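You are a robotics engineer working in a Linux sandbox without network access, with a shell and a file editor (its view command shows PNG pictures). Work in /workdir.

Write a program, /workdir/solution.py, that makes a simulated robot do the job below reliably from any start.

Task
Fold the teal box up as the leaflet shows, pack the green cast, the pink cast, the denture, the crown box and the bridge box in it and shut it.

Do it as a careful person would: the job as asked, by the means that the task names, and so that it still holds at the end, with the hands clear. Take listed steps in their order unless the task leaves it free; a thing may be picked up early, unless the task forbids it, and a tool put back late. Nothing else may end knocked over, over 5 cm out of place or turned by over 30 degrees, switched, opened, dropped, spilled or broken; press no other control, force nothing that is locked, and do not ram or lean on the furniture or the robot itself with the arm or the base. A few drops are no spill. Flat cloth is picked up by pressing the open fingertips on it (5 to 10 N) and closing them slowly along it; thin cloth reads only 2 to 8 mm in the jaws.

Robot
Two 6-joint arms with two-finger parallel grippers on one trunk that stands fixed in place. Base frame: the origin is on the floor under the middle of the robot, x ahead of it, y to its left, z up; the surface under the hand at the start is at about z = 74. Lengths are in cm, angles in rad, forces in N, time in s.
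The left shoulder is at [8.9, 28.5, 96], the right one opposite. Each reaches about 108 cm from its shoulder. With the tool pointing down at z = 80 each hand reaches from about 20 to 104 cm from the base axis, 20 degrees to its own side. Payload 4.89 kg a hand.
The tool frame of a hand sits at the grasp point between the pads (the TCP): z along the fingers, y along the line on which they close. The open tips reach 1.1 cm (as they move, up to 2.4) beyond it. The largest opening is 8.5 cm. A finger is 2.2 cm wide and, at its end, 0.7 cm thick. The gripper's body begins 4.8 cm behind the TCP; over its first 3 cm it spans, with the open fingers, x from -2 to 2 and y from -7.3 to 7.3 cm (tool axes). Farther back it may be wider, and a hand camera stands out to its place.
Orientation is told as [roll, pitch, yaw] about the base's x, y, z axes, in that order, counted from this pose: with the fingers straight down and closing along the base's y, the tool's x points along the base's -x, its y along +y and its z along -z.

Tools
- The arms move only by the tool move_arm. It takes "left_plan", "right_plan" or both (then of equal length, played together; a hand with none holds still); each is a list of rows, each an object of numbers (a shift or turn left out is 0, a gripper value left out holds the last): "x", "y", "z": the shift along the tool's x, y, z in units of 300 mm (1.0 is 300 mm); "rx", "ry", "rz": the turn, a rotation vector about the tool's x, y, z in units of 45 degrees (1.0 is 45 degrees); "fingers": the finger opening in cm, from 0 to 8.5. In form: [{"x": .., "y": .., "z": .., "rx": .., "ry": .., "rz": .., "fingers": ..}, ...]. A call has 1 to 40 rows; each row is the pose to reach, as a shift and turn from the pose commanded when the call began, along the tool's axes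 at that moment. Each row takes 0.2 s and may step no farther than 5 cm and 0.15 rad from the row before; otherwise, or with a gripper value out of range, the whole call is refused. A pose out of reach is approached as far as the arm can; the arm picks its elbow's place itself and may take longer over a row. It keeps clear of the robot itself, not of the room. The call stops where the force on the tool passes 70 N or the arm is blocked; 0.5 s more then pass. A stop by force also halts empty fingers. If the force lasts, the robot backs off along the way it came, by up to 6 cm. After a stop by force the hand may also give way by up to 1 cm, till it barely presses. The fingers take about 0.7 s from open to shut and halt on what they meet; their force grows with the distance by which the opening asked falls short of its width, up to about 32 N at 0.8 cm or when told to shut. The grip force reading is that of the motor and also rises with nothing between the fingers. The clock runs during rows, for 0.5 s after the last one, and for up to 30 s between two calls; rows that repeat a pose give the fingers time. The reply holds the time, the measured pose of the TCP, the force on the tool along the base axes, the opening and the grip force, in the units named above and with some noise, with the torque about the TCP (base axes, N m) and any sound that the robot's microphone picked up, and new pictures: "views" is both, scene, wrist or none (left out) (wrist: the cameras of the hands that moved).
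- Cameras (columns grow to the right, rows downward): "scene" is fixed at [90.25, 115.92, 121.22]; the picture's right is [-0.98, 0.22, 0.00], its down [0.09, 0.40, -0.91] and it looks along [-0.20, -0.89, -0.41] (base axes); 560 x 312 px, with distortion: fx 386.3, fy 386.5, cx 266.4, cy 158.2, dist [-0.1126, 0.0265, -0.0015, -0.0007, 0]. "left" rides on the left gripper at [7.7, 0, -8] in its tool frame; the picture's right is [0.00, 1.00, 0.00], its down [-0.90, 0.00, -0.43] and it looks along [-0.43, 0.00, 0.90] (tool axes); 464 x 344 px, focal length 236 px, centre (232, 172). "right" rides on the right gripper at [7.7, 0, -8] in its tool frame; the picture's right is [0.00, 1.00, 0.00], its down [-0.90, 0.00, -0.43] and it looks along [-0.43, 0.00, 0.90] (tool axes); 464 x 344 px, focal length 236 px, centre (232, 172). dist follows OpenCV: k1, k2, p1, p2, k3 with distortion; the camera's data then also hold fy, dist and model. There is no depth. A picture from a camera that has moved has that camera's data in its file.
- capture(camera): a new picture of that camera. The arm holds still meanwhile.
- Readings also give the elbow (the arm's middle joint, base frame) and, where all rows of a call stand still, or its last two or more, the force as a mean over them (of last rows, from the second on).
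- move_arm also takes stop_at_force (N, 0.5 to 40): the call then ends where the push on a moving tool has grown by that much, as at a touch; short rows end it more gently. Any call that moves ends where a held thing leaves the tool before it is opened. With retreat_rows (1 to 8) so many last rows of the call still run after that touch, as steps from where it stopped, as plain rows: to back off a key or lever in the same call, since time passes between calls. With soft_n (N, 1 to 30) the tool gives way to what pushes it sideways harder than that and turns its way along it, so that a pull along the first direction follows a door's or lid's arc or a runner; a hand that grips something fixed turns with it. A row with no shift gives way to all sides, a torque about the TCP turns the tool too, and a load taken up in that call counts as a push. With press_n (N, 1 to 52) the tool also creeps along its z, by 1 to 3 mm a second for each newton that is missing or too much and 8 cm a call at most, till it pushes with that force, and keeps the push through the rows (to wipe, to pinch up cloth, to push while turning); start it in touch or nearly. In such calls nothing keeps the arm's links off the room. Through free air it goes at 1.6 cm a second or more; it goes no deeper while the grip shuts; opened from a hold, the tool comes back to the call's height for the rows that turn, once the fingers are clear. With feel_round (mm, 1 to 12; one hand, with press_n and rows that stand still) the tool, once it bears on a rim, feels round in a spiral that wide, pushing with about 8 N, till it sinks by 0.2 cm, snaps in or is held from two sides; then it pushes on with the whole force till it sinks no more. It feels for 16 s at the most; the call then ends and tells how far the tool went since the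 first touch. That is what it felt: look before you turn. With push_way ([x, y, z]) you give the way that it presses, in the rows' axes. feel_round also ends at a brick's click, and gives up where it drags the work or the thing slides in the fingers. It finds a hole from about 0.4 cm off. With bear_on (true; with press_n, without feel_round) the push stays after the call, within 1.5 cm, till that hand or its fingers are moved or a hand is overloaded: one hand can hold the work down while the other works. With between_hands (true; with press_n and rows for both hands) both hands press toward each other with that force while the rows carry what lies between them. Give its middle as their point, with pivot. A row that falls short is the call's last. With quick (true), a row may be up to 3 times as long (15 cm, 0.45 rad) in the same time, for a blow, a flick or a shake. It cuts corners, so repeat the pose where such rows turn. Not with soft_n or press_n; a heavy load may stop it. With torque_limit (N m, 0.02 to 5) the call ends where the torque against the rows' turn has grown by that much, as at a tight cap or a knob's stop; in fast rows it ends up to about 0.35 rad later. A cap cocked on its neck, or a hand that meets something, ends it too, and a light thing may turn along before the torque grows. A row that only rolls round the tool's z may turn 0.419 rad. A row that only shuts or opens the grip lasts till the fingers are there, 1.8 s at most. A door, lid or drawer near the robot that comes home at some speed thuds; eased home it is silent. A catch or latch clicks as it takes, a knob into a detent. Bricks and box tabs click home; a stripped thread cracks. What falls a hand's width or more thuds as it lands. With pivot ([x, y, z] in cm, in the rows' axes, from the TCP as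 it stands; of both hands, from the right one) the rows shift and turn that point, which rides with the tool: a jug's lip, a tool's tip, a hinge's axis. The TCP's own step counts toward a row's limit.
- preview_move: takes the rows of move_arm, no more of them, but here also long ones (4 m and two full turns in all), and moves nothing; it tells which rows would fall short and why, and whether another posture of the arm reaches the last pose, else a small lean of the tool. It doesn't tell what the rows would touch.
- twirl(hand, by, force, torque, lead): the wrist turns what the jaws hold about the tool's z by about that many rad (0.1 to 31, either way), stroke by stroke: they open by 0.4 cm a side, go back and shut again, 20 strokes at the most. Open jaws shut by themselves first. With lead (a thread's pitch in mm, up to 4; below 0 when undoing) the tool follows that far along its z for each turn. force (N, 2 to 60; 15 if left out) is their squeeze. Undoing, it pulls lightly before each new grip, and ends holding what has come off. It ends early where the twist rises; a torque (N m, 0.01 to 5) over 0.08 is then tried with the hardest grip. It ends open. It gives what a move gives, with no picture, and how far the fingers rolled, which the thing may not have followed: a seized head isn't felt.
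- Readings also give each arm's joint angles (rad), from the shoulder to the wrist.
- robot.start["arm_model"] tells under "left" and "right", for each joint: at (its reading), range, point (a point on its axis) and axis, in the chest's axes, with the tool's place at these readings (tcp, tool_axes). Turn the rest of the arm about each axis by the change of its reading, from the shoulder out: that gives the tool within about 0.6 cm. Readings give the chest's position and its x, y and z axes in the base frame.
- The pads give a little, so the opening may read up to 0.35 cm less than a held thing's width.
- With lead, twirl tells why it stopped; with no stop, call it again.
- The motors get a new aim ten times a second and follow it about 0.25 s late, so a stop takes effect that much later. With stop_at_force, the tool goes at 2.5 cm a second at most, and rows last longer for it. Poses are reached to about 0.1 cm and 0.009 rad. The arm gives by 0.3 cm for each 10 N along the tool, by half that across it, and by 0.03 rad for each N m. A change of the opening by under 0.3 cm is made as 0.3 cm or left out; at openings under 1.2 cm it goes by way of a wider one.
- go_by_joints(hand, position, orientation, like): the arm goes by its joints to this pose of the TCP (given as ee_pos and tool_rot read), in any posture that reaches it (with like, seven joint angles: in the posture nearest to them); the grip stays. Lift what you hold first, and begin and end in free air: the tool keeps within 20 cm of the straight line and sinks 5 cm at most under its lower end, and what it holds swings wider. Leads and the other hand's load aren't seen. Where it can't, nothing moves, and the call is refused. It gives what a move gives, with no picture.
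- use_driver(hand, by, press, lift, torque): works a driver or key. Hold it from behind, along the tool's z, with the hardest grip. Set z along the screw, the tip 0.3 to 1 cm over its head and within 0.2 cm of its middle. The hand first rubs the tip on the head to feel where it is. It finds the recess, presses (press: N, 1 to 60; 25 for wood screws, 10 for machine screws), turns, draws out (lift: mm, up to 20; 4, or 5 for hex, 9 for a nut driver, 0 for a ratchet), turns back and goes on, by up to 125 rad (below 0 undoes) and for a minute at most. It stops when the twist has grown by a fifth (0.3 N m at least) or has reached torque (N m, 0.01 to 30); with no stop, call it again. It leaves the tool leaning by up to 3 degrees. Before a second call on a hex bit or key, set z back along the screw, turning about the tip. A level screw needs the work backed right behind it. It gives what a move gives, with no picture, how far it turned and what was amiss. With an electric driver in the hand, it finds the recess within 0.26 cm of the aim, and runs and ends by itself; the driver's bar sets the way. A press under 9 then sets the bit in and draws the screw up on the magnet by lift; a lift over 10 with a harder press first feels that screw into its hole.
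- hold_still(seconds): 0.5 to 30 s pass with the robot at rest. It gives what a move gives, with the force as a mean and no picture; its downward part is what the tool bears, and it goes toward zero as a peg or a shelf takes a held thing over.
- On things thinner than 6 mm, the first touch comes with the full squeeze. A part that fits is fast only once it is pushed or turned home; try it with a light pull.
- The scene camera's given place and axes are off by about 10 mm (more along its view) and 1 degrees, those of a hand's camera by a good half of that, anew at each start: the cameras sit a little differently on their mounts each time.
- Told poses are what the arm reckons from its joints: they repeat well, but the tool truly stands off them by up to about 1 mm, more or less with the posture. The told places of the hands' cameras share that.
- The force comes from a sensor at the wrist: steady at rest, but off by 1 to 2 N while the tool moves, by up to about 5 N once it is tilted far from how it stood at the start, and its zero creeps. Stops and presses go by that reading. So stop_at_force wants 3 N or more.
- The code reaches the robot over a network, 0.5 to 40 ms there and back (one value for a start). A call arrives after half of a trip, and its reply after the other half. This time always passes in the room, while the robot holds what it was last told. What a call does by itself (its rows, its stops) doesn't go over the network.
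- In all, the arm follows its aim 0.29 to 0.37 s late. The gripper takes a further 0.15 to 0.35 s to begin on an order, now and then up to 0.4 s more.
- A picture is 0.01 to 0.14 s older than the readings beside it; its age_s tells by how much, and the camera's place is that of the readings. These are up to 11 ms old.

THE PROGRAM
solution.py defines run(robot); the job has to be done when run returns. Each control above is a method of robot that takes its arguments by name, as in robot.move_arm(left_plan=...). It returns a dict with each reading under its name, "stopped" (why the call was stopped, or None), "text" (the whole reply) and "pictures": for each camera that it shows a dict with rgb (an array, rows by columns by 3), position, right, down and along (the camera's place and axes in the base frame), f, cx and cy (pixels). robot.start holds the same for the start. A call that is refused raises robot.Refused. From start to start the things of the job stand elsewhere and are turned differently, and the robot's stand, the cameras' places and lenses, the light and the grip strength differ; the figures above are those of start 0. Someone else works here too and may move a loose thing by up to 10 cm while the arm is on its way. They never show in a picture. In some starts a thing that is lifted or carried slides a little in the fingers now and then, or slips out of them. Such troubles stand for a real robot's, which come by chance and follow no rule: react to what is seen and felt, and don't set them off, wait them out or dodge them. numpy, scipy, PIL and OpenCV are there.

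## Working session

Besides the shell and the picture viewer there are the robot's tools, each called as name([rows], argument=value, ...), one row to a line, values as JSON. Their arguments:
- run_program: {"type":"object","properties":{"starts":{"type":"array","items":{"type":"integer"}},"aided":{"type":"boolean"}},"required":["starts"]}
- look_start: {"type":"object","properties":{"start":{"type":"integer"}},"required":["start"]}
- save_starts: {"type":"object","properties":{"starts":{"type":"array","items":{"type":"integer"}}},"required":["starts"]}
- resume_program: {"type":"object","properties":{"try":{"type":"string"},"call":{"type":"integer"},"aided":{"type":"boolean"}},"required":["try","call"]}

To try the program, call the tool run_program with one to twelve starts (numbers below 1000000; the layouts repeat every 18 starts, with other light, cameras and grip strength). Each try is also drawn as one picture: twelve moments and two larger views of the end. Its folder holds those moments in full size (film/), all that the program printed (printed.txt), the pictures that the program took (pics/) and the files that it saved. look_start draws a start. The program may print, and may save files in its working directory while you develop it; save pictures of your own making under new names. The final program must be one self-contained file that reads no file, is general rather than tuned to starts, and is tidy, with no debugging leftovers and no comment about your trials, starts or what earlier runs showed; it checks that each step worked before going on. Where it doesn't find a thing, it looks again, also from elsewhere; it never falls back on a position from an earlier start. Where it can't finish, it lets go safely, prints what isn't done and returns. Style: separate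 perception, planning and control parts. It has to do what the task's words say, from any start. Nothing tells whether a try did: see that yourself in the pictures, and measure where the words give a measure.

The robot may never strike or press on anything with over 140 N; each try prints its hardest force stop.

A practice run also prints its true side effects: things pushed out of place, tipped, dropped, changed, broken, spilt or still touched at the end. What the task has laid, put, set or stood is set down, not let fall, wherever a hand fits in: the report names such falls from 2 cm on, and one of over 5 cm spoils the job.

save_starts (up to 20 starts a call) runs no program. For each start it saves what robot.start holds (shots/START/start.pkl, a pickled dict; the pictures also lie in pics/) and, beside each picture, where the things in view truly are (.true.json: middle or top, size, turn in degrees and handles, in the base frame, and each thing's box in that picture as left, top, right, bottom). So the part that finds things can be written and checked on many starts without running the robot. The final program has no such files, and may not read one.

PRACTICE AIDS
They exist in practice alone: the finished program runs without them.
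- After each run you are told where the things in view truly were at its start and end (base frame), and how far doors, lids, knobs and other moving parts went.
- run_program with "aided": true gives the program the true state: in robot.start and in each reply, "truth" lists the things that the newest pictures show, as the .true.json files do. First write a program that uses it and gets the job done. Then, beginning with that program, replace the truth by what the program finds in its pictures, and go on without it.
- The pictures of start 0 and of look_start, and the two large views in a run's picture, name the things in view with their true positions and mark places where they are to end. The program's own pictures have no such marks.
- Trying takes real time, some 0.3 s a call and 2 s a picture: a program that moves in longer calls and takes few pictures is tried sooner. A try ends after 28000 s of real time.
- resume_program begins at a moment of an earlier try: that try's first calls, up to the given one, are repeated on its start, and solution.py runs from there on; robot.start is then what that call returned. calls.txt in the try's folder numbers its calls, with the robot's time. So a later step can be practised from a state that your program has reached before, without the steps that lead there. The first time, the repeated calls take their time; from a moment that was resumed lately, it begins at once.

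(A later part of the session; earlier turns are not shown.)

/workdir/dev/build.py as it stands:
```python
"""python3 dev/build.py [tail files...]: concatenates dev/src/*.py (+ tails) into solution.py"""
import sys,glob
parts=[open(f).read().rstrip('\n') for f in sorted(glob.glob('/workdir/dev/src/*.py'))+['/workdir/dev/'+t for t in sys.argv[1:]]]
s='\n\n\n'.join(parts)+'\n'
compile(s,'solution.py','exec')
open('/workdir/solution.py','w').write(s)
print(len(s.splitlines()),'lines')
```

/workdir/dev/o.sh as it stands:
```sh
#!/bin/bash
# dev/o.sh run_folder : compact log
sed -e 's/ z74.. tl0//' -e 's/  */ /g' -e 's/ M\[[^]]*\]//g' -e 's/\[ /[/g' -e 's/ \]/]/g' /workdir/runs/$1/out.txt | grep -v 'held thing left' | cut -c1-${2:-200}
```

run_program(starts=[216,217,218], aided=true)

```text
start 216: the program ran to its end; ended at 1003 s after 505 calls; force stops 0; side effects: none; picture: runs/076_start216/film.png
truly, at the start (base frame, cm): teal box middle [70.1, 18.4, 74.1], turned -26.0 degrees; green cast middle [87.8, 61.0, 75.3], turned 139.0 degrees; teal box inside top [70.2, 18.5, 74.3], turned -26.0 degrees; pink cast middle [102.7, 57.6, 75.3], turned 34.0 degrees; denture middle [52.0, -7.0, 75.0], turned -132.0 degrees; crown box middle [71.9, -9.0, 75.1], turned -21.0 degrees; bridge box middle [44.0, 12.1, 75.1], turned -93.0 degrees; teal box inner wall middle [62.5, 3.1, 74.1], turned to -0.0 degrees (shut 90.0, open 0.0); teal box wall top middle [63.9, 5.8, 74.1], turned to -0.0 degrees (shut 90.0, open 0.0); teal box right front ear middle [76.4, 3.3, 74.1], turned to -0.0 degrees (shut 90.0, open 0.0); teal box front wall middle [65.2, 8.6, 74.1], turned to -0.0 degrees (shut 90.0, open 0.0); teal box left lid wing middle [69.5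, 42.8, 74.1], turned to 0.0 degrees (shut 90.0, open 0.0); teal box left back ear middle [63.7, 33.5, 74.1], turned to 0.0 degrees (shut 90.0, open 0.0); teal box left front ear middle [54.2, 14.2, 74.1], turned to -0.0 degrees (shut 90.0, open 0.0); teal box lid middle [79.5, 37.5, 74.1], turned to 0.0 degrees (shut 90.0, open 0.0); teal box lid flap middle [83.9, 46.4, 74.1], turned to 0.0 degrees (shut 90.0, open 0.0)
truly, at the end (base frame, cm): teal box middle [51.8, 5.1, 74.2], turned -63.0 degrees; green cast middle [61.2, -27.5, 75.3], turned -84.0 degrees; teal box inside top [51.9, 5.1, 74.3], turned -63.0 degrees; pink cast middle [73.0, -24.3, 75.3], turned -75.0 degrees; denture middle [69.0, -37.0, 75.0], turned 118.0 degrees; crown box middle [78.4, -34.2, 75.1], turned -173.0 degrees; bridge box middle [84.1, -19.7, 75.1], turned -170.0 degrees; teal box right back ear middle [67.1, -1.0, 74.2], turned to 0.1 degrees (shut 90.0, open 0.0); teal box right side middle [57.5, -6.0, 74.2], turned to 0.0 degrees (shut 90.0, open 0.0); teal box right lid wing middle [76.2, 5.0, 74.2], turned to 0.1 degrees (shut 90.0, open 0.0); teal box right front ear middle [47.9, -10.9, 74.2], turned to 0.0 degrees (shut 90.0, open 0.0); teal box back wall middle [61.5, 10.1, 74.2], turned to -0.0 degrees (shut 90.0, open 0.0); teal box lid middle [70.7, 14.9, 74.1], turned to 0.0 degrees (shut 90.0, open 0.0); leaflet middle [101.8, 6.1, 87.3], turned -129.0 degrees; teal box front wall middle [42.1, 0.0, 74.2], turned to 0.0 degrees (shut 90.0, open 0.0); teal box wall top middle [39.3, -1.4, 74.2], turned to 0.0 degrees (shut 90.0, open 0.0)
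truly, parts that move: teal box inner wall turns from 90 (shut) to 0 (open) degrees: -0 at the start, -0 to -0 on the way, 0 at the end; teal box wall top turns from 90 (shut) to 0 (open) degrees: -0 at the start, -0 to -0 on the way, 0 at the end; teal box right front ear turns from 90 (shut) to 0 (open) degrees: -0 at the start, -0 to -0 on the way, 0 at the end; teal box front wall turns from 90 (shut) to 0 (open) degrees: -0 at the start, -0 to -0 on the way, 0 at the end; teal box left lid wing turns from 90 (shut) to 0 (open) degrees: 0 at the start, 0 to 0.1 on the way, 0.1 at the end; teal box left back ear turns from 90 (shut) to 0 (open) degrees: 0 at the start, 0 to 0 on the way, 0 at the end; teal box left front ear turns from 90 (shut) to 0 (open) degrees: -0 at the start, -0 to -0 on the way, 0 at the end; teal box lid turns from 90 (shut) to 0 (open) degrees: 0 at the start, 0 to 0 on the way, 0 at the end

start 217: the program ran to its end; ended at 1182 s after 584 calls; force stops 0; side effects: none; picture: runs/076_start217/film.png
truly, at the start (base frame, cm): teal box middle [72.0, 23.9, 74.1], turned -28.0 degrees; green cast middle [103.0, 62.4, 75.3], turned -176.0 degrees; teal box inside top [72.1, 24.1, 74.3], turned -28.0 degrees; pink cast middle [109.1, 45.5, 75.3], turned 178.0 degrees; denture middle [68.3, -14.8, 75.0], turned -166.0 degrees; crown box middle [48.9, 8.2, 75.1], turned 45.0 degrees; bridge box middle [58.4, 2.1, 75.1], turned 114.0 degrees; teal box left back ear middle [66.1, 39.2, 74.1], turned to 0.0 degrees (shut 90.0, open 0.0); teal box left lid wing middle [72.2, 48.4, 74.1], turned to 0.0 degrees (shut 90.0, open 0.0); teal box left side middle [61.0, 29.7, 74.1], turned to 0.0 degrees (shut 90.0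, open 0.0); teal box inner wall middle [64.0, 8.9, 74.1], turned to -0.0 degrees (shut 90.0, open 0.0); teal box back wall middle [77.1, 33.6, 74.1], turned to -0.0 degrees (shut 90.0, open 0.0); teal box wall top middle [65.5, 11.5, 74.1], turned to -0.0 degrees (shut 90.0, open 0.0); teal box left front ear middle [56.0, 20.2, 74.1], turned to -0.0 degrees (shut 90.0, open 0.0); teal box lid middle [82.0, 42.8, 74.1], turned to -0.0 degrees (shut 90.0, open 0.0); teal box front wall middle [66.9, 14.3, 74.1], turned to -0.0 degrees (shut 90.0, open 0.0)
truly, at the end (base frame, cm): teal box middle [54.3, -1.0, 74.2], turned -54.0 degrees; green cast middle [66.2, -35.6, 75.3], turned 56.0 degrees; teal box inside top [54.4, -0.9, 74.3], turned -54.0 degrees; pink cast middle [76.5, -38.9, 75.3], turned 19.0 degrees; denture middle [77.2, -28.9, 75.0], turned 125.0 degrees; crown box middle [67.1, -25.0, 75.1], turned 126.0 degrees; bridge box middle [85.1, -20.9, 75.1], turned 36.0 degrees; teal box right back ear middle [70.3, -4.7, 74.2], turned to 0.1 degrees (shut 90.0, open 0.0); teal box right lid wing middle [78.4, 2.6, 74.2], turned to 0.1 degrees (shut 90.0, open 0.0); teal box right side middle [61.6, -11.1, 74.2], turned to 0.1 degrees (shut 90.0, open 0.0); teal box right front ear middle [52.9, -17.4, 74.2], turned to 0.0 degrees (shut 90.0, open 0.0); teal box back wall middle [63.1, 5.4, 74.2], turned to -0.0 degrees (shut 90.0, open 0.0); teal box lid middle [71.5, 11.6, 74.1], turned to 0.0 degrees (shut 90.0, open 0.0); teal box lid flap middle [79.5, 17.4, 74.2], turned to 0.0 degrees (shut 90.0, open 0.0); leaflet middle [110.5, 11.3, 87.3], turned -138.0 degrees; teal box front wall middle [45.4, -7.5, 74.2], turned to 0.0 degrees (shut 90.0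, open 0.0)
truly, parts that move: teal box left back ear turns from 90 (shut) to 0 (open) degrees: 0 at the start, 0 to 0.1 on the way, -0 at the end; teal box left lid wing turns from 90 (shut) to 0 (open) degrees: 0 at the start, 0 to 0.1 on the way, 0.1 at the end; teal box left side turns from 90 (shut) to 0 (open) degrees: 0 at the start, 0 to 0 on the way, 0 at the end; teal box inner wall turns from 90 (shut) to 0 (open) degrees: -0 at the start, -0 to -0 on the way, 0 at the end; teal box back wall turns from 90 (shut) to 0 (open) degrees: -0 at the start, -0 to -0 on the way, -0 at the end; teal box wall top turns from 90 (shut) to 0 (open) degrees: -0 at the start, -0 to -0 on the way, 0 at the end; teal box left front ear turns from 90 (shut) to 0 (open) degrees: -0 at the start, -0 to 0.1 on the way, 0.1 at the end; teal box lid turns from 90 (shut) to 0 (open) degrees: -0 at the start, -0 to -0 on the way, 0 at the end

start 218: the program ran to its end; ended at 1190 s after 590 calls; force stops 0; side effects: none; picture: runs/076_start218/film.png
truly, at the start (base frame, cm): teal box middle [81.5, 36.2, 74.1], turned 167.0 degrees; green cast middle [107.4, 47.9, 75.3], turned 115.0 degrees; teal box inside top [81.4, 36.0, 74.3], turned 167.0 degrees; pink cast middle [101.0, 66.1, 75.3], turned -6.0 degrees; denture middle [59.1, 0.6, 75.0], turned 17.0 degrees; crown box middle [80.6, -10.5, 75.1], turned 133.0 degrees; bridge box middle [43.9, 4.3, 75.1], turned 37.0 degrees; teal box right side middle [69.4, 39.0, 74.1], turned to 0.0 degrees (shut 90.0, open 0.0); teal box lid flap middle [74.4, 5.7, 74.1], turned to 0.0 degrees (shut 90.0, open 0.0); teal box right front ear middle [71.8, 49.5, 74.1], turned to -0.0 degrees (shut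 90.0, open 0.0); teal box right lid wing middle [65.5, 17.6, 74.1], turned to 0.0 degrees (shut 90.0, open 0.0); teal box right back ear middle [66.9, 28.5, 74.1], turned to 0.0 degrees (shut 90.0, open 0.0); teal box lid middle [76.6, 15.4, 74.1], turned to 0.0 degrees (shut 90.0, open 0.0)
truly, at the end (base frame, cm): teal box middle [52.5, 3.9, 74.2], turned -59.0 degrees; green cast middle [75.0, -20.9, 75.3], turned 34.0 degrees; teal box inside top [52.7, 4.0, 74.3], turned -59.0 degrees; pink cast middle [79.2, -10.4, 75.3], turned 44.0 degrees; denture middle [70.1, -35.9, 75.0], turned 121.0 degrees; crown box middle [79.6, -34.6, 75.1], turned 40.0 degrees; bridge box middle [84.4, -22.6, 75.1], turned 11.0 degrees; teal box right side middle [58.9, -6.8, 74.2], turned to -0.0 degrees (shut 90.0, open 0.0); teal box right back ear middle [68.1, -1.3, 74.2], turned to 0.1 degrees (shut 90.0, open 0.0); teal box right front ear middle [49.6, -12.2, 74.2], turned to 0.1 degrees (shut 90.0, open 0.0); teal box right lid wing middle [77.0, 5.2, 74.2], turned to 0.1 degrees (shut 90.0, open 0.0); teal box back wall middle [62.0, 9.5, 74.2], turned to -0.0 degrees (shut 90.0, open 0.0); teal box front wall middle [43.1, -1.6, 74.2], turned to 0.0 degrees (shut 90.0, open 0.0); teal box lid middle [70.9, 14.8, 74.1], turned to 0.0 degrees (shut 90.0, open 0.0); teal box wall top middle [40.5, -3.2, 74.2], turned to 0.1 degrees (shut 90.0, open 0.0); teal box inner wall middle [37.9, -4.8, 74.2], turned to -0.0 degrees (shut 90.0, open 0.0)
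truly, parts that move: teal box right side turns from 90 (shut) to 0 (open) degrees: 0 at the start, 0 to 0.1 on the way, -0 at the end; teal box lid flap turns from 90 (shut) to 0 (open) degrees: 0 at the start, 0 to 0.1 on the way, 0.1 at the end; teal box right front ear turns from 90 (shut) to 0 (open) degrees: -0 at the start, -0 to 0.1 on the way, 0.1 at the end; teal box right lid wing turns from 90 (shut) to 0 (open) degrees: 0 at the start, 0 to 0.1 on the way, 0.1 at the end; teal box right back ear turns from 90 (shut) to 0 (open) degrees: 0 at the start, 0 to 0.1 on the way, 0.1 at the end; teal box lid turns from 90 (shut) to 0 (open) degrees: 0 at the start, 0 to 0 on the way, 0 at the end; teal box back wall turns from 90 (shut) to 0 (open) degrees: -0 at the start, -0 to -0 on the way, -0 at the end; teal box front wall turns from 90 (shut) to 0 (open) degrees: -0 at the start, -0 to -0 on the way, 0 at the end
```

```bash
cd /workdir; for d in runs/076_*; do echo == $d; dev/o.sh $(basename $d) 100 | sed -n '/MARK room/,$p' | grep -E 'STOOD|RESULT|LAYING|FAILED|Error|GONE|STOPPED|LOST' | sed -e 's/^\[[^]]*\] //' -e 's/STOOD \(.\).* across \([0-9]*\).*, \([0-9]*\))/\n\1 \3:/' -e 's/LAYING FLAT .* \(True\|False\)/ L-\1/' -e 's/RESULT [a-z ]* / => /' | tr -d '\n' | sed 's/\([gpcb] [0-9]*:\)/\n\1/g'; echo; done
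```

```text
== runs/076_start216

g 180: => True 0 180
p 93: L-True => True 0 180
c 90: L-True => True 0 0
b 90: L-True => True 0 180
g 180: => True 0 180
p 180: => True 0 180
c 90: L-True => True 0 0
b 90: L-True L-True L-True => True 2 0
g 180: => True 0 180
p 109: L-True => True 0 0
c 90: L-True => True 0 0
b 90: L-True => True 0 180
g 109: L-True => True 0 0
p 0: => True 0 0
b 90: L-True => True 0 0
== runs/076_start217

c 90: L-True => True 0 0
b 90: L-True => True 1 180
g 93: L-True => True 0 180
p 0:LOST r gap 0.00 intool [0.83 -1.75 3.61] yaw -157 tilt 0 => True 0 0
c 90: L-True => True 0 0 STOPPED 335 stopped in row 2 (right hand): the arm was blocked; the commanded pose is now the measu
b 90: L-True => True 0 0
g 93: L-True => True 0 0
p 93: L-True => True 0 180 STOPPED 432 stopped in row 2 (right hand): the arm was blocked (forearm on something outside); the 
c 180: => True 0 180 STOPPED 454 stopped in row 2 (right hand): the arm was blocked (forearm on something outside); the STOOD bridge box across 0 None => True 0 180
g 0: => True 0 0
p 93: L-True => True 0 0
c 90: L-True => True 2 180 STOPPED 568 stopped in row 11 (right hand): the arm was blocked (forearm on something outside); the STOPPED 569 stopped in row 1 (right hand): the arm was blocked (forearm on something outside); the 
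b 0: => True 0 0
== runs/076_start218

g 93: L-True => True 0 180
p 93: L-True => True 0 180
c 90: L-True => True 0 0
b 0: => True 0 0
g 93: L-True => True 0 0
p 109: L-True => True 0 0
c 90: L-True => True 0 0
b 90: L-True => True 0 180
g 180: => True 0 180
p 180: => True 0 180
b 90: L-True L-True L-True L-True L-True => True 4 90
g 93: L-True => True 0 0
p 93: L-True => True 0 0
c 90: L-True => True 0 0
b 90: L-True => True 0 180
```

```bash
cd /workdir; dev/o.sh 076_start218 125 | grep -B32 'RESULT bridge box True 4' | grep -v share | cut -d' ' -f3- ; dev/o.sh 076_start217 100 | grep -A2 STOPPED | cut -c1-60
```

```text
spot bridge box 1v true 86.4,-19.8,74.0,-86 tilt 90 err 0.04,-0.49,0 m0.39
LAYING FLAT bridge box True
taken r gap 2.20 intool [0.54 -0.02 2.24] yaw 179 tilt 90
carried r gap 2.20 intool [0.17 -0.06 2.64] yaw 178 tilt 47
down 0.84
451 bridge box [85.1 -20.8 77.] [86.7 -20.2 75.9] tilt 90 hand 5
spot bridge box 1v true 86.7,-20.2,74.0,-89 tilt 90 err 1.25,-0.16,2 m0.14
spot bridge box 1v true 86.7,-20.2,74.0,-89 tilt 90 err -0.04,-0.51,0 m0.38
spot bridge box 1v true 86.7,-20.2,74.0,-89 tilt 90 err 0.01,-0.47,0 m0.38
LAYING FLAT bridge box True
taken r gap 2.20 intool [0.43 -0.03 2.22] yaw 180 tilt 90
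carried r gap 2.20 intool [0.45 -0.14 2.18] yaw 180 tilt 47
down 0.51
spot bridge box 1v true 86.7,-19.8,74.0,-86 tilt 90 err 1.29,-0.06,2 m0.15
spot bridge box 1v true 86.7,-19.8,74.0,-86 tilt 90 err -0.00,-0.47,0 m0.38
spot bridge box 1v true 86.7,-19.8,74.0,-86 tilt 90 err 0.03,-0.45,0 m0.38
LAYING FLAT bridge box True
taken r gap 2.20 intool [0.45 -0.02 2.24] yaw 180 tilt 90
carried r gap 2.20 intool [0.49 -0.1 2.23] yaw 180 tilt 47
down 0.53
spot bridge box 1v true 86.5,-19.8,74.0,-86 tilt 90 err 1.21,-0.03,0 m0.14
spot bridge box 1v true 86.5,-19.8,74.0,-86 tilt 90 err -0.04,-0.47,-1 m0.38
spot bridge box 1v true 86.5,-19.8,74.0,-86 tilt 90 err 0.02,-0.46,0 m0.38
LAYING FLAT bridge box True
taken r gap 2.20 intool [0.43 -0.06 2.29] yaw -180 tilt 90
carried r gap 2.20 intool [0.48 -0.09 2.23] yaw 180 tilt 47
down 0.54
spot bridge box 1v true 86.4,-19.8,74.0,-86 tilt 90 err 1.25,-0.13,0 m0.16
box True 4 90
 STOPPED 335 stopped in row 2 (right hand): the arm was bloc
STOOD bridge box across 90 ([71.8, -19.3, 76.9], 90)
[339 t=682] spot bridge box 1v true 71.8,-19.3,74.0,-155 til
--
 STOPPED 432 stopped in row 2 (right hand): the arm was bloc
 MOVED 433 crown box [88. -30.1 80.4] [85.4 -35. 75.1] tilt 
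STOOD crown box across 0 ([85.4, -35.0, 75.1], 180)
--
 STOPPED 454 stopped in row 2 (right hand): the arm was bloc
STOOD bridge box across 0 None
[458 t=928] spot bridge box 1v at 71.8,-20.2,96 m0.11
--
 STOPPED 568 stopped in row 11 (right hand): the arm was blo
 STOPPED 569 stopped in row 1 (right hand): the arm was bloc
 MOVED 570 bridge box [76.3 -17.9 81.9] [72.3 -17.3 75.1] ti
STOOD bridge box across 0 ([72.3, -17.3, 75.1], 0)
```

```bash
cd /workdir; python3 dev/build.py; cp solution.py dev/solution_v3.py; python3 -m pyflakes solution.py 2>/dev/null | head; awk 'length>120' solution.py | head; diff dev/solution_v2.py solution.py | grep -c '^[<>]'; diff -r dev/src_old5 dev/src | grep '^>' | cut -c1-130
```

```text
2326 lines
70
>     @property
>     def on_edge(self):
>         """Seen from close by, a thing that doesn't lie flat fits its outline badly."""
>         return self.misfit > 0.25
> 
> def has_hue(view, hue):
>     return (np.abs(view.tint) > 0.11) & (np.abs(wrap(np.angle(view.tint, deg=True) - hue)) < 24)
> 
> 
> def share_seen(view, thing):
>     """How much of the outline that a thing should have in a view shows its colour."""
>     return has_hue(view, KINDS[thing.name].hue)[view.cover([thing.corners]) & view.clear].mean()
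> 
> 
>     coloured = (has_hue(view, hue) & ~hidden).astype(np.uint8)
>     coloured = cv2.morphologyEx(coloured, cv2.MORPH_CLOSE, np.ones((3, 3), np.uint8))
> def plan_laying_flat(hand, thing, spot):
>     """A thing that stands on edge is taken as it comes and set down aslant, so that it tips over."""
>     take = max((tips_at(thing.place + 1.8 * Z, tool_axes(way * heading(thing.yaw)), 3.0) for way in (-1, 1)),
>                key=lambda tool: twist_room(hand, tool))
>     home = unit(homeward(hand, spot))
>     leave = tips_at(spot + 2.3 * Z, tool_axes(turn(Z, -SIDE[hand] * 120) @ home, 52, home), 3.0)
>     return Transfer(hand, take, leave, 4.3, play=4.2, tolerance=2.7, lift=3.0)
> 
> 
>     if thing.on_edge and not is_inside(thing, route[0]):
>         return plan_laying_flat(hand, thing, spot)
>     if not is_at_hand(thing, box) or (thing.on_edge and not is_inside(thing, box)):
>             if thing.misfit < 0.75 and in_reach and clearance(self.bench.top, thing.place) < 2:
> 
>     def has_gone(self, name, hand):
>         """Whether a thing on the table is missing between a hand's open fingers."""
>         thing = self.things[name]
>         return not lies_on(thing, self.box) and share_seen(self.view(hand), thing) < 0.1
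>         carried = self.take(name, transfer) and self.carry(name, transfer)
>         """Gets a hand over a thing and sees from there that it still lies as it did."""
>         for looks_left in (4, 3, 2, 1, 0):
>             seen = self.lookout.things[name]
>             take = thing.motion_to(seen) @ transfer.take
>             plan_holds = seen.on_edge == thing.on_edge or not looks_left
>             if plan_holds and is_near(self.hands.aim[hand], backed_off((take, None), self.HOVER)[0]):
>     def take(self, name, transfer):
>         if not hands.creep({hand: [around]}) or self.lookout.has_gone(name, hand):
```

run_program(starts=[400,401,402,403,404,405,406,407,408,409,410,411])

```text
start 400: the program ran to its end; ended at 884 s after 419 calls; force stops 0; side effects: none; picture: runs/077_start400/film.png
truly, at the start (base frame, cm): teal box middle [72.3, 25.7, 74.1], turned -42.0 degrees; green cast middle [95.4, 56.3, 75.3], turned -20.0 degrees; teal box inside top [72.4, 25.9, 74.3], turned -42.0 degrees; pink cast middle [105.8, 49.0, 75.3], turned 177.0 degrees; denture middle [65.8, -3.2, 75.0], turned -110.0 degrees; crown box middle [50.4, 3.0, 75.1], turned -1.0 degrees; bridge box middle [47.6, 11.2, 75.1], turned -110.0 degrees; teal box left side middle [63.1, 34.1, 74.1], turned to -0.0 degrees (shut 90.0, open 0.0); teal box left back ear middle [70.3, 42.0, 74.1], turned to 0.0 degrees (shut 90.0, open 0.0); teal box left front ear middle [55.9, 26.1, 74.1], turned to -0.0 degrees (shut 90.0, open 0.0); teal box right front ear middle [74.3, 9.4, 74.1], turned to -0.0 degrees (shut 90.0, open 0.0); teal box inner wall middle [60.8, 13.1, 74.1], turned to -0.0 degrees (shut 90.0, open 0.0); teal box left lid wing middle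 [78.5, 49.4, 74.1], turned to 0.0 degrees (shut 90.0, open 0.0); teal box wall top middle [62.9, 15.3, 74.1], turned to -0.0 degrees (shut 90.0, open 0.0); teal box front wall middle [65.0, 17.6, 74.1], turned to -0.0 degrees (shut 90.0, open 0.0); teal box back wall middle [79.6, 33.8, 74.1], turned to -0.0 degrees (shut 90.0, open 0.0)
truly, at the end (base frame, cm): teal box left lid wing middle [48.7, 8.3, 77.8], turned to 88.2 degrees (shut 90.0, open 0.0); teal box right lid wing middle [58.4, -7.5, 77.8], turned to 88.1 degrees (shut 90.0, open 0.0); teal box left side middle [48.3, 8.5, 76.9], turned to 90.0 degrees (shut 90.0, open 0.0); teal box right side middle [58.3, -8.0, 76.9], turned to 90.0 degrees (shut 90.0, open 0.0); teal box lid middle [53.9, 0.7, 79.9], turned to 90.6 degrees (shut 90.0, open 0.0); teal box wall top middle [46.6, -3.8, 79.7], turned to 90.2 degrees (shut 90.0, open 0.0); teal box back wall middle [60.4, 4.6, 76.9], turned to 87.5 degrees (shut 90.0, open 0.0); teal box lid flap middle [47.3, -3.4, 77.8], turned to 88.8 degrees (shut 90.0, open 0.0); teal box inner wall middle [46.9, -3.6, 76.9], turned to 89.0 degrees (shut 90.0, open 0.0); teal box front wall middle [46.3, -4.0, 76.9], turned to 89.5 degrees (shut 90.0, open 0.0); leaflet middle [98.6, -7.0, 87.3], turned -141.0 degrees
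truly, parts that move: teal box left side turns from 90 (shut) to 0 (open) degrees: -0 at the start, -0 to 156.9 on the way, 90 at the end; teal box left back ear turns from 90 (shut) to 0 (open) degrees: 0 at the start, -65.1 to 147.6 on the way, 89.5 at the end; teal box left front ear turns from 90 (shut) to 0 (open) degrees: -0 at the start, -65.2 to 144.3 on the way, 89.6 at the end; teal box right front ear turns from 90 (shut) to 0 (open) degrees: -0 at the start, -64.5 to 143.5 on the way, 89.6 at the end; teal box inner wall turns from 90 (shut) to 0 (open) degrees: -0 at the start, -0 to 108.7 on the way, 89 at the end; teal box left lid wing turns from 90 (shut) to 0 (open) degrees: 0 at the start, 0 to 118.8 on the way, 88.2 at the end; teal box wall top turns from 90 (shut) to 0 (open) degrees: -0 at the start, -0 to 98.4 on the way, 90.2 at the end; teal box front wall turns from 90 (shut) to 0 (open) degrees: -0 at the start, -0 to 90.8 on the way, 89.5 at the end
The box is folded, packed and shut.

start 401: the program ran to its end; ended at 851 s after 417 calls; force stops 0; side effects: none; picture: runs/077_start401/film.png
truly, at the start (base frame, cm): teal box middle [75.3, 18.6, 74.1], turned -29.0 degrees; green cast middle [103.9, 54.7, 75.3], turned -34.0 degrees; teal box inside top [75.4, 18.7, 74.3], turned -29.0 degrees; pink cast middle [107.3, 44.4, 75.3], turned -143.0 degrees; denture middle [69.1, -11.9, 75.0], turned -35.0 degrees; crown box middle [52.7, 10.1, 75.1], turned -156.0 degrees; bridge box middle [50.0, -2.8, 75.1], turned -149.0 degrees; teal box inner wall middle [66.9, 3.7, 74.1], turned to -0.0 degrees (shut 90.0, open 0.0); teal box wall top middle [68.4, 6.4, 74.1], turned to -0.0 degrees (shut 90.0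, open 0.0); teal box left back ear middle [69.8, 34.0, 74.1], turned to 0.0 degrees (shut 90.0, open 0.0); teal box left side middle [64.5, 24.7, 74.1], turned to 0.0 degrees (shut 90.0, open 0.0); teal box front wall middle [69.9, 9.0, 74.1], turned to -0.0 degrees (shut 90.0, open 0.0); teal box left front ear middle [59.2, 15.3, 74.1], turned to -0.0 degrees (shut 90.0, open 0.0); teal box left lid wing middle [76.1, 43.0, 74.1], turned to 0.0 degrees (shut 90.0, open 0.0); teal box right front ear middle [80.8, 3.1, 74.1], turned to -0.0 degrees (shut 90.0, open 0.0); teal box back wall middle [80.7, 28.1, 74.1], turned to -0.0 degrees (shut 90.0, open 0.0)
truly, at the end (base frame, cm): teal box left lid wing middle [49.2, 8.4, 77.7], turned to 88.1 degrees (shut 90.0, open 0.0); teal box right lid wing middle [59.7, -6.8, 77.7], turned to 88.1 degrees (shut 90.0, open 0.0); teal box left side middle [48.7, 8.5, 76.9], turned to 89.9 degrees (shut 90.0, open 0.0); teal box right side middle [59.7, -7.3, 76.9], turned to 90.0 degrees (shut 90.0, open 0.0); teal box lid middle [54.8, 1.0, 79.9], turned to 90.8 degrees (shut 90.0, open 0.0); teal box wall top middle [47.7, -3.9, 79.7], turned to 90.1 degrees (shut 90.0, open 0.0); teal box back wall middle [61.0, 5.3, 76.9], turned to 87.6 degrees (shut 90.0, open 0.0); teal box lid flap middle [48.4, -3.4, 77.8], turned to 88.7 degrees (shut 90.0, open 0.0); teal box inner wall middle [48.1, -3.7, 76.9], turned to 89.2 degrees (shut 90.0, open 0.0); teal box front wall middle [47.5, -4.1, 76.9], turned to 89.5 degrees (shut 90.0, open 0.0)
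truly, parts that move: teal box inner wall turns from 90 (shut) to 0 (open) degrees: -0 at the start, -0 to 109 on the way, 89.2 at the end; teal box wall top turns from 90 (shut) to 0 (open) degrees: -0 at the start, -0 to 98.4 on the way, 90.1 at the end; teal box left back ear turns from 90 (shut) to 0 (open) degrees: 0 at the start, -63.8 to 148.8 on the way, 89.5 at the end; teal box left side turns from 90 (shut) to 0 (open) degrees: 0 at the start, 0 to 156.5 on the way, 89.9 at the end; teal box front wall turns from 90 (shut) to 0 (open) degrees: -0 at the start, -0 to 90.8 on the way, 89.5 at the end; teal box left front ear turns from 90 (shut) to 0 (open) degrees: -0 at the start, -63.9 to 144.1 on the way, 89.6 at the end; teal box left lid wing turns from 90 (shut) to 0 (open) degrees: 0 at the start, 0 to 118.7 on the way, 88.1 at the end; teal box right front ear turns from 90 (shut) to 0 (open) degrees: -0 at the start, -68 to 143.2 on the way, 89.6 at the end
The box is folded, packed and shut.

start 402: the program ran to its end; ended at 932 s after 479 calls; force stops 0; side effects: none; picture: runs/077_start402/film.png
truly, at the start (base frame, cm): teal box middle [83.1, 30.0, 74.1], turned 148.0 degrees; green cast middle [111.5, 49.6, 75.3], turned 36.0 degrees; teal box inside top [83.1, 29.9, 74.3], turned 148.0 degrees; pink cast middle [106.8, 60.3, 75.3], turned 71.0 degrees; denture middle [64.3, -11.4, 75.0], turned 49.0 degrees; crown box middle [45.4, 8.5, 75.1], turned 133.0 degrees; bridge box middle [48.6, -0.4, 75.1], turned 35.0 degrees; teal box lid flap middle [66.8, 3.4, 74.1], turned to 0.0 degrees (shut 90.0, open 0.0); teal box right back ear middle [66.9, 27.4, 74.1], turned to 0.0 degrees (shut 90.0, open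 0.0); teal box right side middle [72.6, 36.5, 74.1], turned to 0.0 degrees (shut 90.0, open 0.0); teal box lid middle [72.0, 11.9, 74.1], turned to 0.0 degrees (shut 90.0, open 0.0); teal box right lid wing middle [62.2, 17.5, 74.1], turned to 0.0 degrees (shut 90.0, open 0.0); teal box right front ear middle [78.2, 45.7, 74.1], turned to -0.0 degrees (shut 90.0, open 0.0); teal box left lid wing middle [81.4, 5.6, 74.1], turned to 0.0 degrees (shut 90.0, open 0.0)
truly, at the end (base frame, cm): teal box left lid wing middle [49.1, 7.8, 77.7], turned to 88.1 degrees (shut 90.0, open 0.0); teal box right lid wing middle [60.2, -7.1, 77.7], turned to 88.2 degrees (shut 90.0, open 0.0); teal box left side middle [48.7, 7.9, 76.9], turned to 90.0 degrees (shut 90.0, open 0.0); teal box right side middle [60.1, -7.6, 76.9], turned to 90.0 degrees (shut 90.0, open 0.0); teal box lid middle [55.0, 0.6, 79.8], turned to 90.9 degrees (shut 90.0, open 0.0); teal box wall top middle [48.1, -4.5, 79.6], turned to 91.5 degrees (shut 90.0, open 0.0); teal box back wall middle [61.0, 5.1, 76.9], turned to 87.6 degrees (shut 90.0, open 0.0); teal box lid flap middle [48.8, -4.0, 77.7], turned to 88.6 degrees (shut 90.0, open 0.0); teal box inner wall middle [48.4, -4.3, 76.9], turned to 87.7 degrees (shut 90.0, open 0.0); teal box front wall middle [47.8, -4.7, 76.9], turned to 89.5 degrees (shut 90.0, open 0.0)
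truly, parts that move: teal box lid flap turns from 90 (shut) to 0 (open) degrees: 0 at the start, 0 to 108.5 on the way, 88.6 at the end; teal box right back ear turns from 90 (shut) to 0 (open) degrees: 0 at the start, -66.3 to 147.3 on the way, 89.5 at the end; teal box right side turns from 90 (shut) to 0 (open) degrees: 0 at the start, 0 to 157.2 on the way, 90 at the end; teal box lid turns from 90 (shut) to 0 (open) degrees: 0 at the start, -0.2 to 90.9 on the way, 90.9 at the end; teal box right lid wing turns from 90 (shut) to 0 (open) degrees: 0 at the start, -0.6 to 110.4 on the way, 88.2 at the end; teal box right front ear turns from 90 (shut) to 0 (open) degrees: -0 at the start, -66.3 to 144.2 on the way, 89.6 at the end; teal box left lid wing turns from 90 (shut) to 0 (open) degrees: 0 at the start, 0 to 118.2 on the way, 88.1 at the end; teal box front wall turns from 90 (shut) to 0 (open) degrees: -0 at the start, -0 to 90.8 on the way, 89.5 at the end
The green cast has slipped out of the fingers.
The box is folded, packed and shut.

start 403: the program ran to its end; ended at 1016 s after 488 calls; force stops 0; side effects: none; picture: runs/077_start403/film.png
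truly, at the start (base frame, cm): teal box middle [73.6, 23.9, 74.1], turned -64.0 degrees; green cast middle [97.5, 57.7, 75.3], turned 9.0 degrees; teal box inside top [73.7, 24.0, 74.3], turned -64.0 degrees; pink cast middle [105.0, 49.7, 75.3], turned -164.0 degrees; denture middle [50.1, -5.4, 75.0], turned 131.0 degrees; crown box middle [48.4, 13.1, 75.1], turned -121.0 degrees; bridge box middle [62.7, -3.7, 75.1], turned -34.0 degrees; teal box left front ear middle [58.5, 30.4, 74.1], turned to -0.0 degrees (shut 90.0, open 0.0); teal box left side middle [68.2, 35.1, 74.1], turned to 0.0 degrees (shut 90.0, open 0.0); teal box left back ear middle [77.9, 39.7, 74.1], turned to 0.0 degrees (shut 90.0, open 0.0); teal box right front ear middle [69.2, 8.1, 74.1], turned to -0.0 degrees (shut 90.0, open 0.0); teal box front wall middle [63.7, 19.2, 74.1], turned to -0.0 degrees (shut 90.0, open 0.0); teal box wall top middle [60.9, 17.8, 74.1], turned to -0.0 degrees (shut 90.0, open 0.0); teal box inner wall middle [58.2, 16.5, 74.1], turned to -0.0 degrees (shut 90.0, open 0.0); teal box back wall middle [83.4, 28.6, 74.1], turned to -0.0 degrees (shut 90.0, open 0.0); teal box left lid wing middle [88.2, 43.5, 74.1], turned to 0.0 degrees (shut 90.0, open 0.0)
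truly, at the end (base frame, cm): teal box left lid wing middle [50.1, 8.3, 77.7], turned to 88.2 degrees (shut 90.0, open 0.0); teal box right lid wing middle [60.3, -7.2, 77.7], turned to 88.2 degrees (shut 90.0, open 0.0); teal box left side middle [49.7, 8.4, 76.9], turned to 90.1 degrees (shut 90.0, open 0.0); teal box right side middle [60.3, -7.7, 76.9], turned to 90.0 degrees (shut 90.0, open 0.0); teal box lid middle [55.6, 0.8, 79.8], turned to 90.9 degrees (shut 90.0, open 0.0); teal box wall top middle [48.4, -3.9, 79.6], turned to 93.1 degrees (shut 90.0, open 0.0); teal box back wall middle [61.9, 4.9, 76.9], turned to 87.6 degrees (shut 90.0, open 0.0); teal box lid flap middle [49.1, -3.5, 77.7], turned to 88.6 degrees (shut 90.0, open 0.0); teal box inner wall middle [48.7, -3.7, 76.9], turned to 86.1 degrees (shut 90.0, open 0.0); teal box front wall middle [48.1, -4.1, 76.9], turned to 89.5 degrees (shut 90.0, open 0.0)
truly, parts that move: teal box left front ear turns from 90 (shut) to 0 (open) degrees: -0 at the start, -62.5 to 144.3 on the way, 89.6 at the end; teal box left side turns from 90 (shut) to 0 (open) degrees: 0 at the start, 0 to 156 on the way, 90.1 at the end; teal box left back ear turns from 90 (shut) to 0 (open) degrees: 0 at the start, -62.4 to 148.2 on the way, 89.5 at the end; teal box right front ear turns from 90 (shut) to 0 (open) degrees: -0 at the start, -65.9 to 143.9 on the way, 89.6 at the end; teal box front wall turns from 90 (shut) to 0 (open) degrees: -0 at the start, -0 to 90.8 on the way, 89.5 at the end; teal box wall top turns from 90 (shut) to 0 (open) degrees: -0 at the start, -0 to 98.4 on the way, 93.1 at the end; teal box inner wall turns from 90 (shut) to 0 (open) degrees: -0 at the start, -0 to 109.1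 on the way, 86.1 at the end; teal box back wall turns from 90 (shut) to 0 (open) degrees: -0 at the start, -0 to 90.4 on the way, 87.6 at the end
The box is folded, packed and shut.

start 404: the program ran to its end; ended at 864 s after 420 calls; force stops 0; side effects: none; picture: runs/077_start404/film.png
truly, at the start (base frame, cm): teal box middle [74.7, 27.1, 74.1], turned -48.0 degrees; green cast middle [98.0, 60.3, 75.3], turned -131.0 degrees; teal box inside top [74.9, 27.2, 74.3], turned -48.0 degrees; pink cast middle [112.3, 45.9, 75.3], turned 90.0 degrees; denture middle [54.0, -12.4, 75.0], turned -65.0 degrees; crown box middle [51.7, 16.1, 75.1], turned 149.0 degrees; bridge box middle [54.8, 0.1, 75.1], turned 150.0 degrees; teal box inner wall middle [62.2, 15.6, 74.1], turned to -0.0 degrees (shut 90.0, open 0.0); teal box wall top middle [64.4, 17.7, 74.1], turned to -0.0 degrees (shut 90.0, open 0.0); teal box right front ear middle [75.2, 10.7, 74.1], turned to -0.0 degrees (shut 90.0, open 0.0); teal box left side middle [66.3, 36.3, 74.1], turned to -0.0 degrees (shut 90.0, open 0.0); teal box left back ear middle [74.3, 43.5, 74.1], turned to 0.0 degrees (shut 90.0, open 0.0); teal box front wall middle [66.7, 19.7, 74.1], turned to -0.0 degrees (shut 90.0, open 0.0); teal box left front ear middle [58.4, 29.0, 74.1], turned to -0.0 degrees (shut 90.0, open 0.0); teal box left lid wing middle [83.1, 50.1, 74.1], turned to 0.0 degrees (shut 90.0, open 0.0); teal box right side middle [83.1, 18.0, 74.1], turned to 0.0 degrees (shut 90.0, open 0.0)
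truly, at the end (base frame, cm): teal box left lid wing middle [49.2, 8.0, 77.7], turned to 88.1 degrees (shut 90.0, open 0.0); teal box right lid wing middle [60.1, -7.0, 77.7], turned to 88.1 degrees (shut 90.0, open 0.0); teal box left side middle [48.7, 8.1, 76.9], turned to 89.9 degrees (shut 90.0, open 0.0); teal box right side middle [60.1, -7.5, 76.9], turned to 89.7 degrees (shut 90.0, open 0.0); teal box lid middle [55.0, 0.8, 79.8], turned to 91.1 degrees (shut 90.0, open 0.0); teal box wall top middle [48.0, -4.3, 79.7], turned to 90.0 degrees (shut 90.0, open 0.0); teal box back wall middle [61.1, 5.2, 76.9], turned to 87.6 degrees (shut 90.0, open 0.0); teal box lid flap middle [48.7, -3.8, 77.7], turned to 88.5 degrees (shut 90.0, open 0.0); teal box inner wall middle [48.3, -4.1, 76.9], turned to 89.3 degrees (shut 90.0, open 0.0); teal box front wall middle [47.8, -4.5, 76.9], turned to 89.5 degrees (shut 90.0, open 0.0)
truly, parts that move: teal box inner wall turns from 90 (shut) to 0 (open) degrees: -0 at the start, -0 to 108.7 on the way, 89.3 at the end; teal box wall top turns from 90 (shut) to 0 (open) degrees: -0 at the start, -0 to 98.5 on the way, 90 at the end; teal box right front ear turns from 90 (shut) to 0 (open) degrees: -0 at the start, -67.5 to 142.2 on the way, 89.6 at the end; teal box left side turns from 90 (shut) to 0 (open) degrees: -0 at the start, -0 to 156.1 on the way, 89.9 at the end; teal box left back ear turns from 90 (shut) to 0 (open) degrees: 0 at the start, -62.8 to 149.2 on the way, 89.5 at the end; teal box front wall turns from 90 (shut) to 0 (open) degrees: -0 at the start, -0 to 90.8 on the way, 89.5 at the end; teal box left front ear turns from 90 (shut) to 0 (open) degrees: -0 at the start, -62.9 to 144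 on the way, 89.6 at the end; teal box left lid wing turns from 90 (shut) to 0 (open) degrees: 0 at the start, 0 to 118.1 on the way, 88.1 at the end
The box is folded, packed and shut.

start 405: the program ran to its end; ended at 888 s after 425 calls; force stops 0; side effects: none; picture: runs/077_start405/film.png
truly, at the start (base frame, cm): teal box middle [70.4, 24.1, 74.1], turned -35.0 degrees; green cast middle [97.1, 59.7, 75.3], turned -35.0 degrees; teal box inside top [70.5, 24.2, 74.3], turned -35.0 degrees; pink cast middle [112.1, 47.7, 75.3], turned 89.0 degrees; denture middle [50.1, 0.2, 75.0], turned -6.0 degrees; crown box middle [41.9, 4.0, 75.1], turned 147.0 degrees; bridge box middle [64.2, -2.4, 75.1], turned -61.0 degrees; teal box inner wall middle [60.6, 10.1, 74.1], turned to -0.0 degrees (shut 90.0, open 0.0); teal box left back ear middle [66.5, 40.0, 74.1], turned to 0.0 degrees (shut 90.0, open 0.0); teal box wall top middle [62.4, 12.6, 74.1], turned to -0.0 degrees (shut 90.0, open 0.0); teal box left lid wing middle [73.6, 48.3, 74.1], turned to 0.0 degrees (shut 90.0, open 0.0); teal box front wall middle [64.2, 15.1, 74.1], turned to -0.0 degrees (shut 90.0, open 0.0); teal box right front ear middle [74.4, 8.1, 74.1], turned to -0.0 degrees (shut 90.0, open 0.0); teal box left side middle [60.3, 31.2, 74.1], turned to 0.0 degrees (shut 90.0, open 0.0); teal box left front ear middle [54.1, 22.4, 74.1], turned to -0.0 degrees (shut 90.0, open 0.0); teal box back wall middle [76.7, 33.0, 74.1], turned to -0.0 degrees (shut 90.0, open 0.0)
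truly, at the end (base frame, cm): teal box left lid wing middle [47.7, 12.8, 77.8], turned to 88.2 degrees (shut 90.0, open 0.0); teal box right lid wing middle [56.8, -3.4, 77.8], turned to 88.2 degrees (shut 90.0, open 0.0); teal box left side middle [47.2, 13.0, 76.9], turned to 90.0 degrees (shut 90.0, open 0.0); teal box right side middle [56.7, -3.8, 76.9], turned to 90.0 degrees (shut 90.0, open 0.0); teal box lid middle [52.6, 4.9, 79.9], turned to 90.7 degrees (shut 90.0, open 0.0); teal box wall top middle [45.1, 0.7, 79.6], turned to 91.1 degrees (shut 90.0, open 0.0); teal box back wall middle [59.2, 8.6, 76.9], turned to 87.6 degrees (shut 90.0, open 0.0); teal box lid flap middle [45.8, 1.2, 77.8], turned to 88.8 degrees (shut 90.0, open 0.0); teal box inner wall middle [45.4, 0.9, 76.9], turned to 88.2 degrees (shut 90.0, open 0.0); teal box front wall middle [44.8, 0.6, 76.9], turned to 89.5 degrees (shut 90.0, open 0.0); leaflet middle [97.0, -2.1, 87.3], turned -145.0 degrees
truly, parts that move: teal box inner wall turns from 90 (shut) to 0 (open) degrees: -0 at the start, -0 to 108.9 on the way, 88.2 at the end; teal box left back ear turns from 90 (shut) to 0 (open) degrees: 0 at the start, -63 to 148.1 on the way, 89.5 at the end; teal box wall top turns from 90 (shut) to 0 (open) degrees: -0 at the start, -0 to 98.5 on the way, 91.1 at the end; teal box left lid wing turns from 90 (shut) to 0 (open) degrees: 0 at the start, 0 to 118.1 on the way, 88.2 at the end; teal box front wall turns from 90 (shut) to 0 (open) degrees: -0 at the start, -0 to 90.8 on the way, 89.5 at the end; teal box right front ear turns from 90 (shut) to 0 (open) degrees: -0 at the start, -66.3 to 143.2 on the way, 89.6 at the end; teal box left side turns from 90 (shut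) to 0 (open) degrees: 0 at the start, 0 to 156.2 on the way, 90 at the end; teal box left front ear turns from 90 (shut) to 0 (open) degrees: -0 at the start, -63.1 to 144.5 on the way, 89.6 at the end
The box is folded, packed and shut.

start 406: the program ran to its end; ended at 854 s after 398 calls; force stops 0; side effects: none; picture: runs/077_start406/film.png
truly, at the start (base frame, cm): teal box middle [76.0, 34.3, 74.1], turned -15.0 degrees; green cast middle [106.1, 68.1, 75.3], turned 134.0 degrees; teal box inside top [76.0, 34.5, 74.3], turned -15.0 degrees; pink cast middle [107.3, 48.9, 75.3], turned -176.0 degrees; denture middle [67.4, -4.4, 75.0], turned -79.0 degrees; crown box middle [46.0, 8.7, 75.1], turned 37.0 degrees; bridge box middle [53.0, 3.4, 75.1], turned 97.0 degrees; teal box left side middle [64.0, 37.5, 74.1], turned to 0.0 degrees (shut 90.0, open 0.0); teal box left back ear middle [66.7, 47.9, 74.1], turned to 0.0 degrees (shut 90.0, open 0.0); teal box left front ear middle [61.3, 27.1, 74.1], turned to -0.0 degrees (shut 90.0, open 0.0); teal box inner wall middle [71.6, 17.8, 74.1], turned to -0.0 degrees (shut 90.0, open 0.0); teal box left lid wing middle [70.6, 58.1, 74.1], turned to 0.0 degrees (shut 90.0, open 0.0); teal box wall top middle [72.4, 20.8, 74.1], turned to -0.0 degrees (shut 90.0, open 0.0); teal box front wall middle [73.2, 23.7, 74.1], turned to -0.0 degrees (shut 90.0, open 0.0); teal box back wall middle [78.8, 44.9, 74.1], turned to -0.0 degrees (shut 90.0, open 0.0); teal box lid middle [81.4, 54.9, 74.1], turned to -0.0 degrees (shut 90.0, open 0.0)
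truly, at the end (base frame, cm): teal box middle [53.6, 12.9, 74.2], turned -64.0 degrees; green cast middle [63.9, -11.3, 75.3], turned 50.0 degrees; teal box inside top [53.8, 13.0, 74.3], turned -64.0 degrees; pink cast middle [52.9, -13.7, 75.3], turned -81.0 degrees; teal box right side middle [57.8, 4.2, 76.9], turned to 90.2 degrees (shut 90.0, open 0.0); teal box left side middle [49.5, 21.6, 76.9], turned to 90.2 degrees (shut 90.0, open 0.0); teal box right back ear middle [63.8, 10.3, 76.9], turned to 85.4 degrees (shut 90.0, open 0.0); teal box left back ear middle [58.0, 22.4, 76.9], turned to 86.3 degrees (shut 90.0, open 0.0); teal box wall top middle [46.5, 9.5, 79.7], turned to 90.3 degrees (shut 90.0, open 0.0); teal box inner wall middle [46.9, 9.7, 76.9], turned to 88.9 degrees (shut 90.0, open 0.0); teal box front wall middle [46.2, 9.4, 76.9], turned to 89.5 degrees (shut 90.0, open 0.0); teal box back wall middle [63.5, 17.6, 74.2], turned to 0.2 degrees (shut 90.0, open 0.0); teal box right lid wing middle [78.1, 12.0, 74.2], turned to -0.4 degrees (shut 90.0, open 0.0); teal box left lid wing middle [68.3, 32.5, 74.2], turned to 0.4 degrees (shut 90.0, open 0.0); teal box lid middle [72.9, 22.1, 74.2], turned to -0.0 degrees (shut 90.0, open 0.0); leaflet middle [95.4, 11.1, 87.3], turned -131.0 degrees
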